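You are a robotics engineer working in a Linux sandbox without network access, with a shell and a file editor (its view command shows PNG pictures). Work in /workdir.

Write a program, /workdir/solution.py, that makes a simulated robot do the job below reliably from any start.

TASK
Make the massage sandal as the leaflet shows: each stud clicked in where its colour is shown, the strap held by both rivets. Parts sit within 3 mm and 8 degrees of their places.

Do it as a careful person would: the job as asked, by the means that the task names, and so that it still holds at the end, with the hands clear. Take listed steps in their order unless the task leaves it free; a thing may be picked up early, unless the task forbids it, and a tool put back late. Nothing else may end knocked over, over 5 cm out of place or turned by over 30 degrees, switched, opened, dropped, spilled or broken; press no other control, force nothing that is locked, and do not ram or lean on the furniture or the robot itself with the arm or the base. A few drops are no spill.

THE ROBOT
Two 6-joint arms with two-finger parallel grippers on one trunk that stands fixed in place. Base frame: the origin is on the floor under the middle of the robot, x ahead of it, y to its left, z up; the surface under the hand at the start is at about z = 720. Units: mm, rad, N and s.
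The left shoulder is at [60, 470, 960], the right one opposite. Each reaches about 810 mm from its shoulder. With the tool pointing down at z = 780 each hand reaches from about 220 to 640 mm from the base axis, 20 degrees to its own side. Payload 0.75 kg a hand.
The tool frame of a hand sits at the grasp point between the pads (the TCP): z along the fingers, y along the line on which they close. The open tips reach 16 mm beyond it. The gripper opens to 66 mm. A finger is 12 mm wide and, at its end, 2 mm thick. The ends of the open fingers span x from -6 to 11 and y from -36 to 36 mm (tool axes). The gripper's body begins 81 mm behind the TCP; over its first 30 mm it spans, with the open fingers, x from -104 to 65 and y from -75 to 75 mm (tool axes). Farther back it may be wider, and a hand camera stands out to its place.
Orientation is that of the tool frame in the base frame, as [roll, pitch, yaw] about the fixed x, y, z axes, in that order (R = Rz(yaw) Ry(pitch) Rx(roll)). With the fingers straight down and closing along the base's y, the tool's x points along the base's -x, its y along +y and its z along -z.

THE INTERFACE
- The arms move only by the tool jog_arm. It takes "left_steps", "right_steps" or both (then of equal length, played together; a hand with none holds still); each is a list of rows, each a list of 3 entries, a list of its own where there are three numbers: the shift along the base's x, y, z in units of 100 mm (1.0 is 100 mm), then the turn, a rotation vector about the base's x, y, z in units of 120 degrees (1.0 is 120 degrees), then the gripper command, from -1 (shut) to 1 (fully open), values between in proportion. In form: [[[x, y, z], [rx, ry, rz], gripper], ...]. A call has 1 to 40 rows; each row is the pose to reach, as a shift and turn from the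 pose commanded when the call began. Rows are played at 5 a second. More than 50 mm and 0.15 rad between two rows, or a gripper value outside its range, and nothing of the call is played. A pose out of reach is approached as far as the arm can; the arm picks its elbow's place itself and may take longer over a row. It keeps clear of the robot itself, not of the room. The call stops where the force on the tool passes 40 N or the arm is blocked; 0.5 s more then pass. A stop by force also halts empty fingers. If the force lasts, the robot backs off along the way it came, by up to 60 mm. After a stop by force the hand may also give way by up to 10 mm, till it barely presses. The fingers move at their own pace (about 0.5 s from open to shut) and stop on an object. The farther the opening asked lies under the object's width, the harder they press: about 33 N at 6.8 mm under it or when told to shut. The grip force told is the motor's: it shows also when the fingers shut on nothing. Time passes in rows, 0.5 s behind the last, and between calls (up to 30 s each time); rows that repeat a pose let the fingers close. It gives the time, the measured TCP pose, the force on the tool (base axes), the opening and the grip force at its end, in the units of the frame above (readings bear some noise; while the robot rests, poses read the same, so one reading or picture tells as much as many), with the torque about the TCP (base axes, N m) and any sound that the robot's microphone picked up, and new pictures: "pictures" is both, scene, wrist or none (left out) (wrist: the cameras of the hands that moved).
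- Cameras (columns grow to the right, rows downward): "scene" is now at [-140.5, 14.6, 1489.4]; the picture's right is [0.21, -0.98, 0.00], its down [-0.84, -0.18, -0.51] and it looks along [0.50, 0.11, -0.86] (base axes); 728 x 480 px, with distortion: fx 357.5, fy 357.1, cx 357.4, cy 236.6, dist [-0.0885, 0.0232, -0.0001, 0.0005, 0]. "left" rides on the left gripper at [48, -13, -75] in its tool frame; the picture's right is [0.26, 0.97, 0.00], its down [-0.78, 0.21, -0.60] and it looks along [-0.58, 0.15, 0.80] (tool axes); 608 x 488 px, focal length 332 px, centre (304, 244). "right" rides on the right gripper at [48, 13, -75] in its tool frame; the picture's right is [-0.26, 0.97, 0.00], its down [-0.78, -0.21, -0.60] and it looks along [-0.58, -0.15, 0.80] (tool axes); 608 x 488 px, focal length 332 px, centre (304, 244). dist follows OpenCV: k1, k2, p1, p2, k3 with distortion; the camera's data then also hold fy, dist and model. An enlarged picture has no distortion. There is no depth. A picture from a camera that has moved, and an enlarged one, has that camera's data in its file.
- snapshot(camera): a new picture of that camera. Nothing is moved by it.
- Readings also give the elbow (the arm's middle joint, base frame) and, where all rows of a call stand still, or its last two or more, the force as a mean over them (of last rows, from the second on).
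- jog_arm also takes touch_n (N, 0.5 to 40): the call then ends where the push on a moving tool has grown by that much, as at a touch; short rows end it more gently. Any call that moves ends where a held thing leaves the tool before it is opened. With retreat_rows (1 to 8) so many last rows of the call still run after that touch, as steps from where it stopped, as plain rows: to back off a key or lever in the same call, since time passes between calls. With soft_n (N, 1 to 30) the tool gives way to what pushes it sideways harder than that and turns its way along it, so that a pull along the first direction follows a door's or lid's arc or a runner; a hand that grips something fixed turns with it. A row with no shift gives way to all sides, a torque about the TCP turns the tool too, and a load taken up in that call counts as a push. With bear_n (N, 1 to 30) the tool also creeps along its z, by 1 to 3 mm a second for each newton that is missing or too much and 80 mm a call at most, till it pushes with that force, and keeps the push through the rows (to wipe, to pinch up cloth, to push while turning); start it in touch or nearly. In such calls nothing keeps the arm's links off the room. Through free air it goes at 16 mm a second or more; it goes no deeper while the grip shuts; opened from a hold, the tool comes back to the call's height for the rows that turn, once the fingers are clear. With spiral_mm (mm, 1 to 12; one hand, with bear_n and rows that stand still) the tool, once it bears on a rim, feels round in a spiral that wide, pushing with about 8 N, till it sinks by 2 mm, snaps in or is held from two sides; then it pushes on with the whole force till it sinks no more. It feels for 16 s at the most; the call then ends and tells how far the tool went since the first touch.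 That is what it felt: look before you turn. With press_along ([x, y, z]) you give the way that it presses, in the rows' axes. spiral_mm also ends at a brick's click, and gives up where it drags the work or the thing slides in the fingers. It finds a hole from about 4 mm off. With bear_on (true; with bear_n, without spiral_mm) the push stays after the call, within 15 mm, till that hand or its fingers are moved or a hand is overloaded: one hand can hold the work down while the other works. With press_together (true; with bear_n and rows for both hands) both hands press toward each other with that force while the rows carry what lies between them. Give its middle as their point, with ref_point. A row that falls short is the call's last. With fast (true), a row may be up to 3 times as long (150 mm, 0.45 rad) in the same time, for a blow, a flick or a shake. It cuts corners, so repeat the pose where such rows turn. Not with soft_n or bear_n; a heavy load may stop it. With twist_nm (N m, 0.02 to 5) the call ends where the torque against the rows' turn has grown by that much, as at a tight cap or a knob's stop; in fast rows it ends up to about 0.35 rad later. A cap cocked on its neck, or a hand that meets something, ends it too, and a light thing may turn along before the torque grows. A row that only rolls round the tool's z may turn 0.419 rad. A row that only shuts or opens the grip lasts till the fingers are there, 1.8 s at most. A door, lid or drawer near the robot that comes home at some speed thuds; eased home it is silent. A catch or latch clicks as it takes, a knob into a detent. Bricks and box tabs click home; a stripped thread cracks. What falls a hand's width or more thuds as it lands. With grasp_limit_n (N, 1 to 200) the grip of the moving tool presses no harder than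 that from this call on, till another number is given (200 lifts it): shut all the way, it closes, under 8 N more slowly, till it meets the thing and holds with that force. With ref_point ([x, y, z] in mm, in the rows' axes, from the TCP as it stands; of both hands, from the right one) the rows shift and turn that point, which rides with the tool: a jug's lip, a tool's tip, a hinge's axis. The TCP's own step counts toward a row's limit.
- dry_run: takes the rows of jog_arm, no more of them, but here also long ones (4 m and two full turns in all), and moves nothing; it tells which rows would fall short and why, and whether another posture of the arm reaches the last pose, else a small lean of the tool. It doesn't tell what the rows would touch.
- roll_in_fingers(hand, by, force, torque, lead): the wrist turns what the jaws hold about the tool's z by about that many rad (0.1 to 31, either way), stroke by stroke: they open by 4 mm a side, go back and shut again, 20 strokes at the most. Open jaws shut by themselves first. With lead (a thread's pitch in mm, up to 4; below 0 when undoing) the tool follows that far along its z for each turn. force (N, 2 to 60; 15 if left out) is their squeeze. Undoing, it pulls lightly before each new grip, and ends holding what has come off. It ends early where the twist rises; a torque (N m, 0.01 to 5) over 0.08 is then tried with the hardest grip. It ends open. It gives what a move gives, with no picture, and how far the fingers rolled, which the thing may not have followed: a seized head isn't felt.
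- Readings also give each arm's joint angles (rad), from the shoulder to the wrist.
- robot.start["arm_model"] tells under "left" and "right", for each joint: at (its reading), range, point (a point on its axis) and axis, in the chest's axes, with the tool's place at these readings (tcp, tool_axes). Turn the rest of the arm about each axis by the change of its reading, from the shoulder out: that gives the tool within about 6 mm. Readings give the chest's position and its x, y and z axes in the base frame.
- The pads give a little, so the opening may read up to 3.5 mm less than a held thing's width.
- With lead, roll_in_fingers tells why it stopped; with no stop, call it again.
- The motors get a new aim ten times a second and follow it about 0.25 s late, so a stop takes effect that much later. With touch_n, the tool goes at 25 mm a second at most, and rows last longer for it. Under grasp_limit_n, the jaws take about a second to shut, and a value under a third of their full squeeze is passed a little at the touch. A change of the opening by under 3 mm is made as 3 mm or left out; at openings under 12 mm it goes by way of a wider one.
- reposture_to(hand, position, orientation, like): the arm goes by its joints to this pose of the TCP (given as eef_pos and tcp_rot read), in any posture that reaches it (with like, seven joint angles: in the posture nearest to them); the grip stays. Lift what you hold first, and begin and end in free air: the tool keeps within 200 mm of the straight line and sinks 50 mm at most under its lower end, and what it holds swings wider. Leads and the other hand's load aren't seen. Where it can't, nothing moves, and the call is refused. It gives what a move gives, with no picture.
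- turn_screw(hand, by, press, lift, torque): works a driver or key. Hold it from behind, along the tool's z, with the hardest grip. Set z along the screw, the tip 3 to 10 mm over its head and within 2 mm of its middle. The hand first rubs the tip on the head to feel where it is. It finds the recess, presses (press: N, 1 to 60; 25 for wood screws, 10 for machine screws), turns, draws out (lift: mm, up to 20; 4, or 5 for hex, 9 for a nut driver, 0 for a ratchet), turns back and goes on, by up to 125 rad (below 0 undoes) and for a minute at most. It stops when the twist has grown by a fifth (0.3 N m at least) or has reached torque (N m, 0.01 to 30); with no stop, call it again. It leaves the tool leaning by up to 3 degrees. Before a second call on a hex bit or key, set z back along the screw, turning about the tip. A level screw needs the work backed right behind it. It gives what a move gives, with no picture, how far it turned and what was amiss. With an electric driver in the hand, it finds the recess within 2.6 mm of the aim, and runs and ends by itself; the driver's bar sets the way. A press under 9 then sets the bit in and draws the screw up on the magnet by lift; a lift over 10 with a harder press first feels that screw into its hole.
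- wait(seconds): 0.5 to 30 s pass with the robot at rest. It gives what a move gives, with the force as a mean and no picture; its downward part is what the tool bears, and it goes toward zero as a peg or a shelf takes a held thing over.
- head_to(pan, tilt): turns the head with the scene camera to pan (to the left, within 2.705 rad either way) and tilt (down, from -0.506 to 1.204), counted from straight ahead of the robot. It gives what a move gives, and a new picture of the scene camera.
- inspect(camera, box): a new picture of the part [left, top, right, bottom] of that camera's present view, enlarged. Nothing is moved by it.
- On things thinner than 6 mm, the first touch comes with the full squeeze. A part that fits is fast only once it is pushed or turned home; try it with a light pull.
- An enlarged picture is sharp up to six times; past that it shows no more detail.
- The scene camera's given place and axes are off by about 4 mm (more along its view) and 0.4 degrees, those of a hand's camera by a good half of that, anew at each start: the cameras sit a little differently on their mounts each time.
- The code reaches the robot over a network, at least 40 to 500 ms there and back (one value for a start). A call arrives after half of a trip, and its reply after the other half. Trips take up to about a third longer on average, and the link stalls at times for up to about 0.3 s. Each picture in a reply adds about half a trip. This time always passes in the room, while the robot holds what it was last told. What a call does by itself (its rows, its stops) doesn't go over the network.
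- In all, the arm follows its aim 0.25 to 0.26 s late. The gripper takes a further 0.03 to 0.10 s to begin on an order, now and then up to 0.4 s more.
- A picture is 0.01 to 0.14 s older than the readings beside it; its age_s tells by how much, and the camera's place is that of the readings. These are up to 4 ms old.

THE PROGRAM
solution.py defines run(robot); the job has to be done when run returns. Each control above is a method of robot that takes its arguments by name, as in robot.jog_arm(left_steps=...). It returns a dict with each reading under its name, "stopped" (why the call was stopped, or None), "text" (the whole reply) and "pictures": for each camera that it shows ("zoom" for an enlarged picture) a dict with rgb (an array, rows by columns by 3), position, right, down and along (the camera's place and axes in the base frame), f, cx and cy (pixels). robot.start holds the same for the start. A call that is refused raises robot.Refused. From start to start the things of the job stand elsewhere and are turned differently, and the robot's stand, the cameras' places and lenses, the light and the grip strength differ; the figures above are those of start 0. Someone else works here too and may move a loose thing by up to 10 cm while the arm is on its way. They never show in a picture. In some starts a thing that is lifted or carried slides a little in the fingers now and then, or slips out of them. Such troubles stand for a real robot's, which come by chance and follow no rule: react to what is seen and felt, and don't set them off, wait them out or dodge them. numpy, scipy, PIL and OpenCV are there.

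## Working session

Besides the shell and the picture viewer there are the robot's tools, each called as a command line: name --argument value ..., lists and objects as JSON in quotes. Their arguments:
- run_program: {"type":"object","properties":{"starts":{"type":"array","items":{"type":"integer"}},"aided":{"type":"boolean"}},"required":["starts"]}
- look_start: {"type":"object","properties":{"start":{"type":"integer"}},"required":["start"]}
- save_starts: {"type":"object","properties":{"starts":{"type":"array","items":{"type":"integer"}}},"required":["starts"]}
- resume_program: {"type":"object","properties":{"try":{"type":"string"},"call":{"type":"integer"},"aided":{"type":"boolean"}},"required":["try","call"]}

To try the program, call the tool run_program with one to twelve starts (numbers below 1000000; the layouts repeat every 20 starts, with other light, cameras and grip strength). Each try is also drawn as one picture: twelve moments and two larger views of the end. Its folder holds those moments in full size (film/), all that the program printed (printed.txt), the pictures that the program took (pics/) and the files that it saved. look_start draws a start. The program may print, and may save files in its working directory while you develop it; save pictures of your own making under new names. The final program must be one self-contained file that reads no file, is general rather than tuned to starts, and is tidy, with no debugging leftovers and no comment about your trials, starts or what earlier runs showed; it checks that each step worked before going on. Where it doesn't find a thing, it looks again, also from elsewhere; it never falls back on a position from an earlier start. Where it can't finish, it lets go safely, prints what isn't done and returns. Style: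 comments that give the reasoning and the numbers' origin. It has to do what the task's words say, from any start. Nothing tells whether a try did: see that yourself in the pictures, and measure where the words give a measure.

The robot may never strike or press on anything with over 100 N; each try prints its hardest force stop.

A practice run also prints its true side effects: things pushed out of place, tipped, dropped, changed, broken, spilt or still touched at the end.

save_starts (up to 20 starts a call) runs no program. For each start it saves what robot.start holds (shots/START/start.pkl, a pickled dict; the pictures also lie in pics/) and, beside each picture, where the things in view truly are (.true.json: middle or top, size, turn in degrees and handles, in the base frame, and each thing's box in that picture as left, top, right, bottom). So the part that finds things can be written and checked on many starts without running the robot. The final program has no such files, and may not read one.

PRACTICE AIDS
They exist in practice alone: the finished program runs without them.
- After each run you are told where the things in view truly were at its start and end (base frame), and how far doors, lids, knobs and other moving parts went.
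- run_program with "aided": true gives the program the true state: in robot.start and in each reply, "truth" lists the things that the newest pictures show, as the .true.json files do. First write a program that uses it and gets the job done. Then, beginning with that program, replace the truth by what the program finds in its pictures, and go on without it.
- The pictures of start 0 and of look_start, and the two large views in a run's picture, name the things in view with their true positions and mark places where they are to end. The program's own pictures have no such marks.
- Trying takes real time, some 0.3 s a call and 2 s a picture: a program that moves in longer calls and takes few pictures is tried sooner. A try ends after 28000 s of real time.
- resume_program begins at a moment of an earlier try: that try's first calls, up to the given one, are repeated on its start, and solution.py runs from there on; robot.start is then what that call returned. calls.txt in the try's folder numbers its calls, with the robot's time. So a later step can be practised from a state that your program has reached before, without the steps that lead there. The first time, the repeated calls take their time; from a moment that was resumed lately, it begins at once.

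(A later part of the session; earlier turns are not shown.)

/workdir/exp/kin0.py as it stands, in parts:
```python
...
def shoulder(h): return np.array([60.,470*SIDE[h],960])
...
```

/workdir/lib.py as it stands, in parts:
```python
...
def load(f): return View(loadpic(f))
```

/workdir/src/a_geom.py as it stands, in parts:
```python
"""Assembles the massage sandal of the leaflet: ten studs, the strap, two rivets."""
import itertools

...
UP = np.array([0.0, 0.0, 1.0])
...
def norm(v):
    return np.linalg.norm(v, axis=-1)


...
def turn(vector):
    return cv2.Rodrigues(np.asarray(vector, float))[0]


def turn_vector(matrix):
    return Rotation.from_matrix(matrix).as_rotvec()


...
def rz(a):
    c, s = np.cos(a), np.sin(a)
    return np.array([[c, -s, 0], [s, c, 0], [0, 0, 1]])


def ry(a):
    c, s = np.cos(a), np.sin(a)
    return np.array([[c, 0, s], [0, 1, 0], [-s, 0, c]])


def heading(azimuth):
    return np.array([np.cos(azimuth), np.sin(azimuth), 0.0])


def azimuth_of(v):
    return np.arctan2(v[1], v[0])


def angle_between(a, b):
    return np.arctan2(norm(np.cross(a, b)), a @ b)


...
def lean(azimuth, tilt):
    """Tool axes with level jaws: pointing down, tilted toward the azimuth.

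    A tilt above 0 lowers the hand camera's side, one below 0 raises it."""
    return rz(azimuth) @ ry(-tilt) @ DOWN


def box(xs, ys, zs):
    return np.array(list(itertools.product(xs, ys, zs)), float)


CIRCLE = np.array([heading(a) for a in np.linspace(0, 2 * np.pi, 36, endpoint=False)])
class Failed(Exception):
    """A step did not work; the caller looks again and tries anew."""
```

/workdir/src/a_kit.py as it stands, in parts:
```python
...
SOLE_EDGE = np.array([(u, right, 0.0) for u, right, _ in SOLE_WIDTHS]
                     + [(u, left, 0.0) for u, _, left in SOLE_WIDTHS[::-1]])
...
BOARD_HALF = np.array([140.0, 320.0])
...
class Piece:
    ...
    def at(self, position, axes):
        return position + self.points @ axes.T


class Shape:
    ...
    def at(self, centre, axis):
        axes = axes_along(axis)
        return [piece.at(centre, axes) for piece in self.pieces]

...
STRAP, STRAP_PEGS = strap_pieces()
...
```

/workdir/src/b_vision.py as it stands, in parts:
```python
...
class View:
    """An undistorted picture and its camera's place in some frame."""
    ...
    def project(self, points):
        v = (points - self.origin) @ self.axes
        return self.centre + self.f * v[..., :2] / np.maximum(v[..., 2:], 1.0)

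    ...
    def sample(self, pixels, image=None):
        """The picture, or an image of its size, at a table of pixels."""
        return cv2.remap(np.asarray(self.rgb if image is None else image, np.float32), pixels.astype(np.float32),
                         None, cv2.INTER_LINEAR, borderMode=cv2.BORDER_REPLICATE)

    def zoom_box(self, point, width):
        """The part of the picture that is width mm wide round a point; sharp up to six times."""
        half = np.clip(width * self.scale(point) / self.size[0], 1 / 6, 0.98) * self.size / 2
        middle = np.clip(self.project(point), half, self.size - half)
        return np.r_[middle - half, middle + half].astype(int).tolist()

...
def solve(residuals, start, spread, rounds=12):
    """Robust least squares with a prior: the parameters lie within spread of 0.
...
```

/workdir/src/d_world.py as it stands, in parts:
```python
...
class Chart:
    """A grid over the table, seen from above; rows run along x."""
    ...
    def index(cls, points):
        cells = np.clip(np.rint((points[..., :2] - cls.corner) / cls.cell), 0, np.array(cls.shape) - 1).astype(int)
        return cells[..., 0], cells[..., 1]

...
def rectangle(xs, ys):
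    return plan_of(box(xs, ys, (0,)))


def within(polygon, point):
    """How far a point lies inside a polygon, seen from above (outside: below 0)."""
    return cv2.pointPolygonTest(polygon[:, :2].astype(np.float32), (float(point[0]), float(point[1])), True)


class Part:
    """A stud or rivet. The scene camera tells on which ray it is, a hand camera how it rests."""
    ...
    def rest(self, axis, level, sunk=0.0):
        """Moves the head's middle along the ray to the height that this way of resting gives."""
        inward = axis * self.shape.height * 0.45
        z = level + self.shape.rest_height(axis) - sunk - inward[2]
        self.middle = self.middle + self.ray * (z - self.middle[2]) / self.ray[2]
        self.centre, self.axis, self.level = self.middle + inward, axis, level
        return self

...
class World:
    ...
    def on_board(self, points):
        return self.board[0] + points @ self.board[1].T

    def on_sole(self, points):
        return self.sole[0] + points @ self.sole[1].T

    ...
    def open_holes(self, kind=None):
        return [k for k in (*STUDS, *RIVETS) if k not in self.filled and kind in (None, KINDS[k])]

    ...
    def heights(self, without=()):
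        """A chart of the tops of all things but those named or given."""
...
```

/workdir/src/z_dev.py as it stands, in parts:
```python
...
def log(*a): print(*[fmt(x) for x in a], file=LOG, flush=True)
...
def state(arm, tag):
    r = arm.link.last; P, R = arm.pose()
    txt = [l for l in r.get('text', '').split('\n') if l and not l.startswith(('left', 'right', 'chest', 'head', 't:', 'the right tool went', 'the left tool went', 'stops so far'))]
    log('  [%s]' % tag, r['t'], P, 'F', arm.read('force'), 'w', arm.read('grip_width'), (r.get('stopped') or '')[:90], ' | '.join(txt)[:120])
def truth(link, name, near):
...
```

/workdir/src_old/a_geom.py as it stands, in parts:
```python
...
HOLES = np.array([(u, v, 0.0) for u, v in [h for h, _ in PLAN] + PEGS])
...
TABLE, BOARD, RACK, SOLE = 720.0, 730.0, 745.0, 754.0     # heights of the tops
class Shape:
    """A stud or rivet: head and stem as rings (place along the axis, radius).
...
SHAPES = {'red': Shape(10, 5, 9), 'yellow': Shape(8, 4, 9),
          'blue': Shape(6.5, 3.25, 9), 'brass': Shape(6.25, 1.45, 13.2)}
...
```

```bash
cd /workdir; cat > src/c_arm.py <<'E'


# ---------------------------------------------------------------- the arm
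# Link lengths and joint ranges are those of robot.start['arm_model']. The left arm
# mirrors the right one. Joints: waist, shoulder, elbow, forearm roll, wrist, hand roll.
UPPER_ARM, FOREARM, HAND, CRANK = 305.9, 300.0, 199.8, 0.1974
# The ranges less a margin for sag. The wrist stays bent one way, because near
# straight the two rolls line up and the arm cannot follow a pose.
LOWEST = np.array([-2.9, -1.7, 0.55, -2.85, 0.38, -2.9])
HIGHEST = np.array([2.9, 1.17, 3.0, 2.85, 2.1, 2.9])
# A joint follows only once its aim leads it by about this much (rad), and it yields
# to a load with this stiffness (N m per rad). Both show in the arm's readings.
FRICTION_BAND = np.array([0.0013, 0.016, 0.0042, 0.0012, 0.0015, 0.0015])
STIFFNESS = np.array([500.0, 130.0, 1600.0, 55.0, 100.0, 20.0])
TIP = np.array([2.8, 0.0, 16.0])        # middle of the fingers' ends in the tool frame
TIP_HALF = 4.6                          # half of their width there
FULL_OPENING = 66.0
STILL = (np.zeros(3), np.zeros(3))      # a row that holds the pose


def finger_section(z):
    """A finger is a wedge: its least x, greatest x and thickness at this z of the tool frame."""
    share = min((16 - z) / 61, 1.15)
    return -1.8 - 22.2 * share, 7.4 + 19.6 * share, 2 + 26 * share


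def finger_hull(side, opening):
    return np.concatenate([box((low, high), side * (opening / 2 + np.array([0, thick])), (z,))
                           for z in (16, -45) for low, high, thick in [finger_section(z)]])


class Link:
    """The robot and its newest reply."""

    def __init__(self, robot):
        self.robot, self.last, self.clicks = robot, dict(robot.start), 0

    def call(self, control, **arguments):
        try:
            reply = getattr(self.robot, control)(**arguments)
        except self.robot.Refused as refusal:
            raise Failed('%s was refused: %s' % (control, refusal)) from None
        # A picture of an earlier moment must not pass for a new one.
        self.last = {**self.last, 'pictures': {}, 'stopped': None, **reply}
        self.clicks += any('heard' in line and 'snap' in line for line in reply['text'].splitlines())
        if 'heard' in reply['text']: log('    HEARD', [l for l in reply['text'].splitlines() if 'heard' in l])  #DEV
        return reply


class Arm:
    """One arm: its kinematics, its camera, and moves that allow for joint friction.

    The readings are off by millimetres and degrees. Whenever the hand camera sees a
    thing of known pose, offset and twist are set so that poses agree with that thing."""

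    def __init__(self, link, name):
        self.link, self.name = link, name
        self.side = 1 if name == 'left' else -1
        self.shoulder = np.array(link.last['arm_model'][name]['point'][1]) + link.last['chest position']
        self.opening = FULL_OPENING
        self.lead = np.zeros(6)         # where in its friction band each joint is
        self.mount = np.zeros(3)        # how far the camera sits off its given place
        self.offset, self.twist, self.offsets = np.zeros(3), np.eye(3), [np.zeros(3)]
        self.lens = None                # a view in the tool frame, to aim enlarged pictures by
        self.kind = self.load = self.width = None       # what it holds, its pose in the tool frame
        self.parked = False

    # -------------------------------------------------------- kinematics
    def read(self, what):
        return self.link.last[self.name + '_' + what]

    def reading(self):
        return np.array(self.read('eef_pos')), Rotation.from_euler('xyz', self.read('tcp_rot')).as_matrix()

    def pose(self):
        position, axes = self.reading()
        return position - self.offset, self.twist @ axes

    def forward(self, q):
        waist = rz(-self.side * q[0])
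        forearm = waist @ ry(q[1] + q[2])
        axes = forearm @ rz(-self.side * q[3]) @ ry(q[4]) @ rz(-self.side * q[5])
        return (self.shoulder + UPPER_ARM * (waist @ ry(q[1] + CRANK))[:, 2]
                + FOREARM * forearm[:, 2] + HAND * axes[:, 2]), axes

    def inverse(self, position, axes):
        wrist = position - HAND * axes[:, 2] - self.shoulder
        cosine = (wrist @ wrist - UPPER_ARM ** 2 - FOREARM ** 2) / (2 * UPPER_ARM * FOREARM)
        bend, azimuth = np.arccos(min(max(cosine, -1), 1)), azimuth_of(wrist)
        upper = (np.arctan2(np.hypot(*wrist[:2]), wrist[2])
                 - np.arctan2(FOREARM * np.sin(bend), UPPER_ARM + FOREARM * np.cos(bend)))
        m = (rz(azimuth) @ ry(upper + bend)).T @ axes
        return np.array([-self.side * azimuth, upper - CRANK, bend + CRANK,
                         -self.side * np.arctan2(m[1, 2], m[0, 2]), np.arctan2(np.hypot(*m[:2, 2]), m[2, 2]),
                         -self.side * np.arctan2(m[2, 1], -m[2, 0])])

    def joints(self):
        return self.inverse(*self.reading())

    def joints_for(self, position, axes):
        return self.inverse(position + self.offset, self.twist.T @ axes)

    def slack(self, position, axes):
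        """How far (rad) the joints stay inside their ranges at this pose."""
        q = self.joints_for(position, axes)
        return min((q - LOWEST).min(), (HIGHEST - q).min())

    def correct(self, seen, true, rotation=np.eye(3)):
        """Makes a point that was seen at one place be at the other, and turns the tool's pose."""
        position = self.pose()[0]
        offset = self.offset + position + rotation @ (seen - position) - true
        if norm(offset - np.median(self.offsets, 0)) > 32:
            raise Failed('it is not where it was')
        self.offset, self.twist = offset, rotation @ self.twist

    def forget_correction(self):
        """A correction holds for one posture. Its usual part, the scene camera's error, stays."""
        if norm(self.offset - np.median(self.offsets, 0)) > 0:
            self.offsets.append(self.offset)
        self.offset, self.twist = np.median(self.offsets, 0), np.eye(3)

    # -------------------------------------------------------- moves
    def jog(self, rows, pictures='none', **options):
        """Plays rows of (shift, turn) from the pose commanded so far. Returns why it stopped, if so."""
        grip = float(np.clip(2 * self.opening / FULL_OPENING - 1, -1, 1))
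        steps = [[(shift / 100).tolist(), (rotation / (2 * np.pi / 3)).tolist(), grip] for shift, rotation in rows]
        self.parked = False
        stopped = self.link.call('jog_arm', pictures=pictures, **{self.name + '_steps': steps}, **options)['stopped']
        if stopped: log('    STOPPED', stopped[:200])  #DEV
        if self.kind and self.read('grip_width') < self.width * 0.6:
            self.kind = None
            raise Failed('it slipped out of the %s hand' % self.name)
        return stopped

    def play(self, aims, pace=35.0, hold=1, **options):
        """Moves the command along these joint angles, at most pace mm and 0.13 rad a row."""
        poses = [self.forward(aims[0])]
        for a, b in zip(aims, aims[1:]):
            count = 1
            while True:
                part = [self.forward(a + (b - a) * k / count) for k in range(count + 1)]
                longest = max(max(norm(p[0] - n[0]) / pace, norm(turn_vector(n[1] @ p[1].T)) / 0.13)
                              for p, n in zip(part, part[1:]))
                if longest <= 1:
                    break
                count = max(count + 1, int(count * longest))
            poses += part[1:]
        poses += poses[-1:] * hold
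        for k in range(0, len(poses) - 1, 40):
            origin, axes = poses[k]
            stopped = self.jog([(p - origin, turn_vector(a @ axes.T)) for p, a in poses[k + 1:k + 41]],
                               **(options if k + 41 >= len(poses) else dict(options, pictures='none')))
            if stopped:
                return stopped

    def follow(self, path, **options):
        """Goes through these joint angles; a joint that reverses is given its friction band twice."""
        start = self.joints()
        aims, lead, last = [start], self.lead, start
        for q in path:
            moved = np.abs(q - last) > 0.0015
            lead, last = np.where(moved, np.sign(q - last) * FRICTION_BAND, lead), np.where(moved, q, last)
            aims.append(q + lead - self.lead)
        stopped = self.play(aims, **options)
        went = self.joints() - start
        stuck = np.clip(self.lead + aims[-1] - start - went, -FRICTION_BAND, FRICTION_BAND)
        self.lead = np.where((np.abs(went) > 0.004) | (len(path) > 1), lead, stuck)
        if stopped:
            raise Failed('the %s arm was stopped: %s' % (self.name, stopped[:90]))

    def line(self, position, axes=None, **options):
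        """Goes straight to a pose."""
        here, now = self.pose()
        swing = np.zeros(3) if axes is None else turn_vector(axes @ now.T)
        count = int(max(norm(position - here) / 30, norm(swing) / 0.12)) + 1
        path = np.array([self.joints_for(here + (position - here) * k / count, turn(swing * k / count) @ now)
                         for k in range(count + 1)])
        if (np.any(path[1:] < np.minimum(LOWEST - 0.2, path[0] - 0.01)) or np.any(path[1:] > HIGHEST + 0.2)
                or np.abs(np.diff(path, axis=0)).max() > 1):
            log('    cannot', path[0], path[-1])  #DEV
            raise Failed('the %s arm cannot go that way' % self.name)
        self.follow(path[1:], **options)

    def rise(self, height):
        """Goes straight up; where the joints cannot do that, the shoulder alone lifts the arm."""
        position, axes = self.pose()
        if self.slack(position + UP * height, axes) > -0.15:
            self.line(position + UP * height, pace=20)
        else:
            self.follow([self.joints() - np.eye(6)[1] * height / norm((position - self.shoulder)[:2])], pace=20)

    def set_opening(self, opening, **options):
        self.opening = opening
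        self.jog([STILL] * 2, **options)

    def let_go(self, gap):
        """Opens by this much on each side."""
        self.kind = None
        self.set_opening(min(self.read('grip_width') + 2 + 2 * gap, FULL_OPENING))

    def bear(self, force, seconds):
        """Creeps down till it bears with this force."""
        self.jog([STILL] * int(5 * seconds), bear_n=force, press_along=[0, 0, -1])
        self.lead[1] = FRICTION_BAND[1]

    def press(self, force):
        """Pushes down till it hears a click or reads this force, and lets off again.

        A command that just lies lower would also push outward, nearly as hard, because
        the shoulder is soft and the elbow stiff. So each joint's aim is led by just
        the torque that an upright force needs."""
        start, clicks, top = self.joints(), self.link.clicks, self.pose()[0][2]
        levers = np.array([self.forward(start + d)[0][2] - self.forward(start)[0][2] for d in np.eye(6) * 1e-4]) * 10
        asked = 0.0
        while asked < 2 * force and self.link.clicks == clicks and self.pose()[0][2] > top - 25:
            more = min(7.0, force - self.read('force')[2])
            if more < 1.5:
                break
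            if self.play([start - levers / STIFFNESS * n for n in (asked, asked + more)], pace=3):
                return self.link.clicks > clicks        # the robot has let off by itself
            asked += more
            state(self, 'press %.0f' % asked)  #DEV
        self.play([start - levers / STIFFNESS * n for n in (asked, 0)], pace=8)
        state(self, 'let off')  #DEV
        return self.link.clicks > clicks

    # -------------------------------------------------------- the camera
    def view(self, picture):
        position, axes = self.pose()
        view = View(picture, *self.reading())
        view.origin, view.axes = position + axes @ (view.origin + self.mount), axes @ view.axes
        return view

    def look(self):
        pictures = self.link.last['pictures']
        if self.name not in pictures:
            pictures = self.link.call('snapshot', camera=self.name)['pictures']
        return self.view(pictures[self.name])

    def look_at(self, point, width):
        """An enlarged view that is width mm wide round a point."""
        position, axes = self.pose()
        part = self.lens.zoom_box(axes.T @ (point - position) - self.mount, width)
        return self.view(self.link.call('inspect', camera=self.name, box=part)['pictures']['zoom'])

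    def fingers(self, sides=(-1, 1)):
        position, axes = self.pose()
        return [position + finger_hull(side, self.read('grip_width')) @ axes.T for side in sides]

    def held(self):
        """The pose of what it holds."""
        position, axes = self.pose()
        return position + axes @ self.load[0], axes @ self.load[1]

    def set_held(self, pose):
        position, axes = self.pose()
        self.load = axes.T @ (pose[0] - position), axes.T @ pose[1]

    def calibrate(self):
        """Finds how the camera sits on its mount from three edges of each open fingertip."""
        view = self.lens = View(self.link.call('snapshot', camera=self.name)['pictures'][self.name], *self.reading())
        y = self.read('grip_width') / 2
        edges = np.array([[(x, s * (y + d), z) for x, d, z in edge] for s in (-1, 1) for edge in (
            ((7.37, 3.76, 15.92), (9.77, 9.16, 3.92)), ((-1.83, 0, 15.92), (7.37, 0, 15.92)),
            ((-1.83, 0, 15.92), (-7.38, 1.65, 0.92)))])
        inside = np.array([(TIP[0], s * (y + 2), 5) for s in (-1, 1) for _ in range(3)])
        light = np.log(cv2.GaussianBlur(view.rgb.mean(2), (0, 0), 0.7) + 25)

        def lines(shift):
            ends = view.project(edges - shift)
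            outward = (ends[:, 1] - ends[:, 0])[:, ::-1] * [1, -1]
            outward *= np.sign((outward * (ends.mean(1) - view.project(inside - shift))).sum(1))[:, None]
            return ends, outward / norm(outward)[:, None]

        shift = np.zeros(3)
        for reach in (22, 12, 6, 3):
            ends, outward = lines(shift)
            along = ends[:, :1] + (ends[:, 1:] - ends[:, :1]) * np.linspace(0.15, 0.9, 10)[:, None]
            steps = np.arange(-reach, reach, 0.25)
            pixels = along[:, :, None] + outward[:, None, None] * steps[:, None]
            rise = np.gradient(view.sample(pixels.reshape(60, -1, 2), light), axis=1)
            rise = cv2.blur(rise, (5, 1)).reshape(6, 10, -1)
            found = along + outward[:, None] * steps[rise.argmax(2)][..., None]
            clear = rise.max(2) > 0.015
            if clear.sum() < 30:
                return False

            def residuals(x):
                ends, outward = lines(x)
                return ((found - ends[:, :1]) * outward[:, None]).sum(2)[clear] / 0.4

            shift, r = solve(residuals, shift, np.full(3, 2.5))
        log('calibrate', self.name, shift, (np.abs(r) < 2).sum())  #DEV
        if (np.abs(r) < 2).sum() < 42:
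            return False
        self.mount = shift
        return True
E
cat > src/e_plan.py <<'E'


# ---------------------------------------------------------------- planning
@functools.lru_cache(None)
def hand_points(side, opening):
    """Points on the hand's lower surface in the tool frame, and their distance from the tips."""
    points = []
    for z in (16.5, 12, 6, 0, -8, -16, -25, -35, -45, -58, -70):
        low, high, thick = finger_section(z)
        ys = opening / 2 + np.linspace(0, thick, int(thick / 10) + 2)
        points.append(box(np.linspace(low, high, int((high - low) / 12) + 2), np.r_[ys, -ys], (z,)))
    points += [box(np.linspace(-20, 27, 4), np.linspace(-75, 75, 11), (-81,)),              # the rail
               box((35, 50, 65), np.linspace(-18, 18, 4) - 13 * side, (-81, -95, -110)),    # the camera
               box((-104, -85, -65, -45), (-21, -7, 7, 21), (-94,)),                        # its counterpart
               box((-113,), (-21, -7, 7, 21), (-120,))]
    points = np.concatenate(points)
    return points, norm((points - TIP)[:, ::2])


class Ground:
    """What the hand must keep clear of: the chart of heights, grown sideways by margins."""

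    MARGINS = (2, 4, 8, 16)

    def __init__(self, heights):
        self.heights = heights
        self.charts = np.array([cv2.dilate(heights, cv2.getStructuringElement(cv2.MORPH_ELLIPSE, (m + 1, m + 1)))
                                for m in self.MARGINS])

    def gap(self, points, margin=3):
        return points[..., 2] - self.charts[(margin, *Chart.index(points))]

    def room(self, arm, position, axes, opening):
        """0 if the hand would touch, 1 if it is tight, 2 if there is room to spare.

        The hand may truly be turned by 3 degrees, so the margin grows by 0.05 mm per mm."""
        points, far = hand_points(arm.side, round(opening))
        points, margin = position + points @ axes.T, (far > 20).astype(int) + (far > 60)
        if np.any(self.gap(points, margin) < 0.05 * far - 1.8):
            return 0
        return 1 if np.any(self.gap(points, margin + 1) < 0.085 * far - 2.2) else 2

    def cost(self, arm, position, axes, opening, height=45):
        """How awkward it is to come down to this pose from that height."""
        slack = arm.slack(position, axes)
        if slack > 0:
            slack = min(slack, arm.slack(position + UP * height, axes))
        room = slack > 0 and self.room(arm, position, axes, opening)
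        return 5 * max(0, 1 - slack / 0.35) ** 2 + (room == 1) * 2.0 if room else np.inf

    def hover(self, arm, position, axes, opening):
        """How high over a pose the hand is safe before its camera has told where it truly is."""
        points = position + hand_points(arm.side, round(opening))[0] @ axes.T
        return max(45.0, 14 - self.gap(points).min())


def hold_angle(axes, axis):
    """The angle from the fingers to the stem, above 0 toward the camera's side."""
    return np.arctan2(axes[:, 0] @ axis, axes[:, 2] @ axis)


def hold_point(angle):
    """Where in the tool frame the head's underside should be at this hold angle."""
    axis = np.array([np.sin(angle), 0, np.cos(angle)])
    if abs(angle) > 1.0:        # only to lay it down anew: the head's middle 3.5 mm within the pads
        return TIP - UP * 3.5 + axis * Shape.wall / 2
    # The pads cover the head's side, but end 2.8 mm short of its underside, so that
    # they are clear of the sole when the stud is home.
    share = np.clip(angle / 0.87, -1, 1)
    return TIP + [TIP_HALF * share, 0, 0] + axis * (2.8 + TIP_HALF * (1 - abs(share)) * abs(axis[0]))


def open_for(shape):
    return 2 * shape.radius + 13


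AZIMUTHS = np.radians(np.arange(0, 360, 15))
# The hand's body touches the table beyond about -42 and 54 degrees. A stud that lies
# flat is thus picked at one end of this range and set in at the other.
TILTS = np.radians([-40, -30, -20, -10, 0, 10, 20, 30, 40, 50])
HOLD_RANGE = np.radians([-44, 56])


class Planner:
    """Chooses arms, grasps, holes and places by trying all and adding up their awkwardness."""

    def __init__(self, world, arms, without=()):
        self.world, self.arms = world, arms
        self.ground = Ground(world.heights(without))
        self.known = {}

    def grasps(self, part, tilts=TILTS):
        """All ways to grip a part: cost, arm and tool axes."""
        azimuths = AZIMUTHS if abs(part.axis[2]) > 0.95 else azimuth_of(part.axis) + np.array([0, np.pi])
        for arm in self.arms:
            if norm((part.centre - arm.shoulder)[:2]) < 760:
                for azimuth, tilt in itertools.product(azimuths, tilts):
                    axes = lean(azimuth, tilt)
                    position = part.centre - axes @ hold_point(hold_angle(axes, part.axis))
                    cost = self.ground.cost(arm, position, axes, open_for(part.shape))
                    if cost < np.inf:
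                        yield cost + 0.3 * abs(tilt), arm, axes

    def setting(self, arm, kind, angle):
        """The best way to set in a stud that is held at this angle: cost, hole and azimuth."""
        key = arm.name, kind, round(angle, 2)
        if key not in self.known:
            world, best = self.world, (np.inf, None, None)
            for k in world.open_holes(kind) if HOLD_RANGE[0] < angle < HOLD_RANGE[1] else ():
                seat = world.on_sole(world.seat(k))
                own, other = (norm((seat - arm.shoulder * (1, s, 1))[:2]) for s in (1, -1))
                # Far holes come first, while no stud stands before them; each arm keeps to
                # its end; and past 15 degrees the camera sees the stem under the head.
                extra = (0.01 * (world.sole[0][0] + 120 - seat[0]) + 0.003 * (own - other + 400)
                         + 2 * max(0, 0.3 - angle) + 3 * max(0, angle - 0.7))
                if within(world.on_board(rectangle(*np.outer(BOARD_HALF, (-1, 1)))), seat) < 0:
                    extra += 6      # pressing here would tip the sole over the board's edge
                for azimuth in AZIMUTHS:
                    axes = lean(azimuth, angle)
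                    cost = self.ground.cost(arm, seat - axes @ hold_point(angle), axes, 2 * SHAPES[kind].radius + 7)
                    best = min(best, (cost + extra, k, azimuth), key=lambda b: b[0])
            self.known[key] = best
        return self.known[key]

    def direct(self, part, tilts=TILTS):
        """The best grasp after which the part can be set in at once: cost, arm and tool axes."""
        return min(((cost + self.setting(arm, part.kind, hold_angle(axes, part.axis))[0], arm, axes)
                    for cost, arm, axes in self.grasps(part, tilts)), key=lambda g: g[0], default=(np.inf, None, None))

    def places(self, kind):
        """Free places on the board and ways to lie there that allow a direct grasp, best first."""
        if kind not in self.known:
            found = []
            for local in box(np.arange(-100, 101, 25), np.arange(-275, 276, 25), (BOARD,)):
                spot = self.world.on_board(local)
                if self.ground.gap(spot + CIRCLE * 10).min() < -1:
                    continue
                for azimuth in AZIMUTHS[::2]:
                    part = Part(kind, spot, -UP, BOARD).rest(heading(azimuth), BOARD)
                    cost = self.direct(part, TILTS[[0, -1]])[0]
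                    if cost < np.inf:
                        # It may roll, so it should lie well inside the board's edges.
                        found.append((cost + max(0, 70 - (BOARD_HALF - np.abs(local[:2])).min()) / 30, part))
            self.known[kind] = sorted(found, key=lambda f: f[0])
        return self.known[kind]

    def laying(self, arm, kind, angle, start):
        """The best way to lay down a stud held at this angle: cost, place and tool axes."""
        best = (np.inf, None, None)
        flat = angle - np.sign(angle) * np.pi / 2       # the tilt at which it lies flat
        tilt = np.clip(flat, -0.6, 0.75)
        if abs(tilt - flat) < 0.5:                      # from there it falls onto its side
            for later, part in self.places(kind):
                if later > best[0]:
                    break
                axes = lean(azimuth_of(part.axis) + np.pi * (angle > 0), tilt)
                cost = self.ground.cost(arm, part.centre + UP * 2 - axes @ hold_point(angle), axes, open_for(part.shape))
                cost += later + 0.004 * norm(part.centre - start) + 4 * abs(tilt - flat)
                best = min(best, (cost, part, axes), key=lambda b: b[0])
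        return best

    def relay(self, part):
        """The best grasp after which the part can be laid down better: cost, arm and tool axes."""
        cheapest = {}
        for grasp in self.grasps(part):
            key = grasp[1], round(hold_angle(grasp[2], part.axis), 1)
            cheapest[key] = min(cheapest.get(key, grasp), grasp, key=lambda g: g[0])
        return min(((cost + self.laying(arm, part.kind, hold_angle(axes, part.axis), part.centre)[0], arm, axes)
                    for cost, arm, axes in cheapest.values()), key=lambda g: g[0], default=(np.inf, None, None))

    def viewpoint(self, point, distance, arms):
        """An arm and a pose whose camera looks nearly straight down on a point ahead of the fingers."""
        found = []
        for arm, azimuth, tilt in itertools.product(arms, AZIMUTHS[::2], np.radians([-30, -15, 0, 15, 30])):
            axes = lean(azimuth, tilt)
            position = point - axes[:, 2] * distance
            sight = point - position - axes @ arm.lens.origin
            cost = (self.ground.cost(arm, position, axes, 40, 0) + 3 * angle_between(sight, -UP)
                    + 0.2 * np.abs(arm.joints_for(position, axes) - arm.joints())[3:].max()
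                    + 0.004 * norm(point - arm.shoulder))
            found.append((cost, arm, position, axes))
        return min(found, key=lambda f: f[0])

    def route(self, arm, goal):
        """Joint angles up to the goal. Where the hand would come near things, the shoulder lifts it."""
        start = arm.joints()
        points = hand_points(arm.side, round(max(arm.opening, arm.read('grip_width'))))[0]
        if arm.kind:
            pieces = STRAP + STRAP_PEGS if arm.kind == 'strap' else SHAPES[arm.kind].pieces
            points = np.concatenate([points] + [piece.at(*arm.load)[::3] for piece in pieces])
        path = np.linspace(start, goal, int(np.abs((goal - start) * (20, 16, 12, 8, 8, 5)).max()) + 2)
        lifts = np.zeros(len(path))
        for k, q in enumerate(path):
            while lifts[k] < 0.8:
                position, axes = arm.forward(q - np.eye(6)[1] * lifts[k])
                if self.ground.gap(position - arm.offset + points @ axes.T).min() > (13 if k in (0, len(path) - 1) else 25):
                    break
                lifts[k] += 0.02
        numbers = np.arange(len(path))
        path[:, 1] -= (lifts - 0.025 * np.maximum(np.abs(numbers - numbers[:, None]) - 1, 0)).max(1)
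        return [*path, goal]


# The sole slides, and a stud spins in its hole. Pulled by a stud, the sole follows like a
# trailer; how readily it turns depends on the radius of gyration of its support (mm).
GYRATION = (60.0, 95.0)


def sole_cost(world, arms, places, yaws):
    """How badly the sole would lie at each of these poses."""
    holes = places[:, None] + np.exp(1j * yaws)[:, None] * (HOLES[:, 0] + 1j * HOLES[:, 1])
    near, far = np.sort([np.abs(holes - complex(*arm.shoulder[:2])) for arm in arms], 0)
    local = (holes - complex(*world.board[0][:2])) * np.exp(-1j * azimuth_of(world.board[1][:, 0]))
    # Pointing down, a hand reaches 585 mm from its shoulder; tilted, it reaches about 700.
    return ((np.maximum(near - 530, 0) ** 2).mean(1) / 30 ** 2 + np.maximum(near.max(1) - 585, 0) ** 2 / 25 ** 2
            + (np.maximum(far - 620, 0) ** 2).mean(1) / 70 ** 2
            + (np.maximum(np.abs(local.real) - BOARD_HALF[0] + 15, 0) ** 2).max(1) / 12 ** 2)


def plan_tow(world, arms, arm, k, axes, heights, guess=None):
    """Three pulls on the stud in hole k that bring the sole to a better pose: gain and pulls.

    Random pulls are played through with the trailer's law; the best breed the next round."""
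    random = np.random.default_rng(k)
    blocked = cv2.distanceTransform((heights > BOARD + 3).astype(np.uint8), cv2.DIST_L2, 3)
    free = cv2.distanceTransform((heights <= BOARD + 3).astype(np.uint8), cv2.DIST_L2, 3)
    trouble = np.maximum(14 - (free - blocked) * Chart.cell, 0) ** 2 / 100
    lever = complex(*HOLES[k, :2])
    edge = np.r_[SOLE_EDGE, (SOLE_EDGE + np.roll(SOLE_EDGE, 1, 0)) / 2] @ [1, 1j, 0] - lever
    wrist = -axes @ (hold_point(hold_angle(axes, -UP)) + UP * HAND) - arm.shoulder

    def outcome(pulls, gyration):
        pin = np.full(len(pulls), complex(*world.on_sole(HOLES[k])[:2]))
        yaw, worst = np.full(len(pulls), azimuth_of(world.sole[1][:, 0])), 0
        for step in np.repeat(pulls.T / 4, 4, 0):
            yaw = yaw + (np.conj(lever * np.exp(1j * yaw)) * step).imag / (gyration ** 2 + abs(lever) ** 2)
            pin = pin + step
            rim = pin[:, None] + edge * np.exp(1j * yaw)[:, None]
            reach = np.hypot(np.abs(pin + complex(*wrist[:2])), SOLE + wrist[2])
            worst = np.maximum(worst, trouble[Chart.index(np.dstack([rim.real, rim.imag]))].max(1)
                               + np.maximum(reach - 590, 0) ** 2 / 20)
        return sole_cost(world, arms, pin - lever * np.exp(1j * yaw), yaw) + 2 * worst + 0.003 * np.abs(pulls).sum(1)

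    best = np.zeros((1, 3), complex) if guess is None else np.array([guess, np.zeros(3)])
    for scatter, count in ((70, 900), (30, 400), (14, 300), (6, 200)):
        noise = random.normal(0, scatter, (count, 3, 2)) @ [1, 1j]
        pulls = np.r_[best, best[random.integers(len(best), size=count)] + noise * (random.random((count, 3)) < 0.7)]
        costs = np.mean([outcome(pulls, gyration) for gyration in GYRATION], 0)
        best = pulls[np.argsort(costs)[:12]]
    return outcome(np.zeros((1, 3), complex), GYRATION[0])[0] - costs.min(), best[0]
E
sed -i 's/^import itertools/import functools\nimport itertools/' src/a_geom.py
```

```text
(no output)
```

```bash
cd /workdir; ls; wc -l src/*.py; cat src/a_geom.py src/a_kit.py
```

```text
__pycache__
dev.py
exp
lay.py
lib.py
m.py
mk.sh
mont.py
pics
runs
shots
solution.py
src
src_old
start0
t_fing.py
t_id.py
t_id2.py
t_id3.py
t_kp.py
t_out.py
t_pnp.py
t_prof.py
t_strap.py
t_world.py
v
   84 src/a_geom.py
   93 src/a_kit.py
  428 src/b_vision.py
  297 src/c_arm.py
  301 src/d_world.py
  250 src/e_plan.py
   29 src/z_dev.py
 1482 total
"""Assembles the massage sandal of the leaflet: ten studs, the strap, two rivets."""
import functools
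import itertools

import cv2
import numpy as np
from scipy.spatial.transform import Rotation

# ---------------------------------------------------------------- geometry
UP = np.array([0.0, 0.0, 1.0])
DOWN = np.diag([-1.0, 1.0, -1.0])


def norm(v):
    return np.linalg.norm(v, axis=-1)


def unit(v):
    return np.asarray(v, float) / norm(v)


def wrap(angle):
    return (angle + np.pi) % (2 * np.pi) - np.pi


def turn(vector):
    return cv2.Rodrigues(np.asarray(vector, float))[0]


def turn_vector(matrix):
    return Rotation.from_matrix(matrix).as_rotvec()


def turn_onto(a, b):
    """The shortest turn that takes direction a to direction b."""
    axis = np.cross(a, b)
    return turn(axis * np.arctan2(norm(axis), a @ b) / (norm(axis) + 1e-12))


def rz(a):
    c, s = np.cos(a), np.sin(a)
    return np.array([[c, -s, 0], [s, c, 0], [0, 0, 1]])


def ry(a):
    c, s = np.cos(a), np.sin(a)
    return np.array([[c, 0, s], [0, 1, 0], [-s, 0, c]])


def heading(azimuth):
    return np.array([np.cos(azimuth), np.sin(azimuth), 0.0])


def azimuth_of(v):
    return np.arctan2(v[1], v[0])


def angle_between(a, b):
    return np.arctan2(norm(np.cross(a, b)), a @ b)


def axes_along(axis):
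    """Some axes whose z is this axis."""
    first = unit(np.cross(axis, np.eye(3)[np.argmin(np.abs(axis))]))
    return np.c_[first, np.cross(axis, first), axis]


def lean(azimuth, tilt):
    """Tool axes with level jaws: pointing down, tilted toward the azimuth.

    A tilt above 0 lowers the hand camera's side, one below 0 raises it."""
    return rz(azimuth) @ ry(-tilt) @ DOWN


def box(xs, ys, zs):
    return np.array(list(itertools.product(xs, ys, zs)), float)


CIRCLE = np.array([heading(a) for a in np.linspace(0, 2 * np.pi, 36, endpoint=False)])


class Failed(Exception):
    """A step did not work; the caller looks again and tries anew."""



# ---------------------------------------------------------------- the kit (mm)
# Sole frame: u from heel to toe, v to the left, origin in the middle of its top.
# Places and sizes are measured in enlarged pictures of the parts; the colours are
# those of step 2 of the leaflet.
STUD_HOLES = [((-112, 2), 'red'), ((-80, 20), 'yellow'), ((-80, -17), 'blue'),
              ((-45, 18), 'red'), ((-43, -19), 'yellow'), ((-4, -1), 'blue'),
              ((35, 0), 'yellow'), ((81, 26), 'red'), ((79, -16), 'yellow'), ((112, 8), 'blue')]
RIVET_HOLES = [((-6, 39), 'brass'), ((-6, -39), 'brass')]
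PEG_HOLES = [((18, 39), None), ((52, 39), None), ((18, -39), None), ((52, -39), None)]
HOLES = np.array([(u, v, 0.0) for (u, v), _ in STUD_HOLES + RIVET_HOLES + PEG_HOLES])
KINDS = [kind for _, kind in STUD_HOLES + RIVET_HOLES + PEG_HOLES]
HOLE_RADII = np.array([3.0 if kind else 3.5 for kind in KINDS])
STUDS, RIVETS, PEGS = range(10), range(10, 12), range(12, 16)
SOLE_WIDTHS = [(-139, -3, 7), (-131, -21, 25), (-121, -31, 34), (-105, -37, 40), (-70, -40, 41),
               (-35, -43, 43), (-10, -47, 46), (15, -50, 51), (40, -52, 54), (60, -50, 56),
               (80, -47, 55), (100, -39, 51), (116, -27, 44), (127, -15, 36), (135, 3, 20)]
SOLE_EDGE = np.array([(u, right, 0.0) for u, right, _ in SOLE_WIDTHS]
                     + [(u, left, 0.0) for u, _, left in SOLE_WIDTHS[::-1]])
TABLE, BOARD, RACK, SOLE = 720.0, 730.0, 745.0, 754.0     # heights of the tops
# Board frame: x away from the robot, y to its left, origin in the middle at z = 0.
BOARD_HALF = np.array([140.0, 320.0])
RACKS = [box((-55, 75), (y - 40, y + 40), (BOARD, RACK)) for y in (-235, 235)]
RACK_HOLES = box((-40, 10, 60), (-260, -210, 210, 260), (RACK,))

# How each colour stands out from wood and grey, as weights on log R, log G and log B.
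TINTS = {'red': (1.0, -1.4, 0.4), 'yellow': (-0.9, 2.0, -1.1), 'brass': (-0.9, 2.0, -1.1),
         'blue': (-0.6, 0.0, 0.6), 'dark': (-0.5, -0.3, 0.0)}


class Piece:
    """A convex piece of a thing, or the rim of a hole in it, as points in its frame."""

    def __init__(self, points, colour, solid=True):
        self.points, self.colour, self.solid = points, colour, solid

    def at(self, position, axes):
        return position + self.points @ axes.T


class Shape:
    """A stud or rivet. The origin is the middle of the head's underside; z runs along the stem."""

    wall = 8.0      # the head is a cylinder this high under an elliptic dome

    def __init__(self, colour, radius, dome, stem):
        self.radius, self.height, self.stem = radius, self.wall + dome, stem
        head = [(0, radius - 0.5), (-0.5, radius)] + [
            (-self.wall - dome * np.sin(t), radius * np.cos(t)) for t in np.linspace(0, 1.55, 9)]
        pin = [(0, 2.78), (stem - 1.5, 2.78), (stem, 1.77)]
        self.pieces = [Piece(np.concatenate([CIRCLE * r + UP * z for z, r in rings]), colour)
                       for rings in (head, pin)]
        # The surface as rings of points about 1 mm apart, with their normals and areas.
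        corners = np.array(head[::-1] + pin + [(stem, 0)])
        rings = np.array([np.r_[a + (b - a) * share, (b - a) / count] for a, b in zip(corners, corners[1:])
                          for count in [int(norm(b - a)) + 1] for share in (np.arange(count) + 0.5) / count])
        self.skin = np.concatenate([CIRCLE * r + UP * z for z, r, _, _ in rings])
        self.normals = np.concatenate([(CIRCLE * dz - UP * dr) / np.hypot(dz, dr) for _, _, dz, dr in rings])
        self.areas = np.repeat(rings[:, 1] * norm(rings[:, 2:]), len(CIRCLE))
        self.on_pin = self.skin[:, 2] > 0

    def at(self, centre, axis):
        axes = axes_along(axis)
        return [piece.at(centre, axes) for piece in self.pieces]

    def rest_height(self, axis):
        """How high the origin is over a level surface that the stud rests on."""
        return -min(points[:, 2].min() for points in self.at(np.zeros(3), axis))


SHAPES = {kind: Shape(kind, *sizes) for kind, sizes in [
    ('red', (10, 5, 9)), ('yellow', (8, 4, 9)), ('blue', (6.5, 3.25, 9)), ('brass', (6.25, 1.45, 13.2))]}

# Strap frame: the sole's, when the strap sits in its place. It is an arch on two flat
# feet. Each foot has two pegs below and ends toward the heel in a lug with a hole.
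FOOT, PEG = 4.2, 9.0                    # thickness of a foot, length of a peg
ARCH = ((11.0, 45.5, 58.0), (60.0, 45.5, 47.0))      # u, half width and height of each edge


def strap_pieces(arch=ARCH):
    t = np.linspace(0, np.pi, 25)
    side, rise = np.sign(np.cos(t)) * np.abs(np.cos(t)) ** 0.8, np.abs(np.sin(t)) ** 0.82
    edges = np.array([np.c_[np.full(len(t), u), (half - inset) * side, FOOT + (height - inset - FOOT) * rise]
                      for u, half, height in arch for inset in (0, 4)])
    band = [edges[:, k:k + 2].reshape(-1, 3) for k in range(len(t) - 1)]
    feet = [box(us, (32.5 * s, 45.5 * s), (0, FOOT)) for s in (1, -1) for us in ((-14, 4), (4, 61))]
    pegs = [HOLES[k] + np.r_[CIRCLE[::3] * 3, CIRCLE[::3] * 3 - UP * PEG] for k in PEGS]
    return [Piece(points, 'dark') for points in band + feet], [Piece(points, 'dark') for points in pegs]


STRAP, STRAP_PEGS = strap_pieces()
STRAP_MIDDLE = np.array([30.0, 0.0, 25.0])
```

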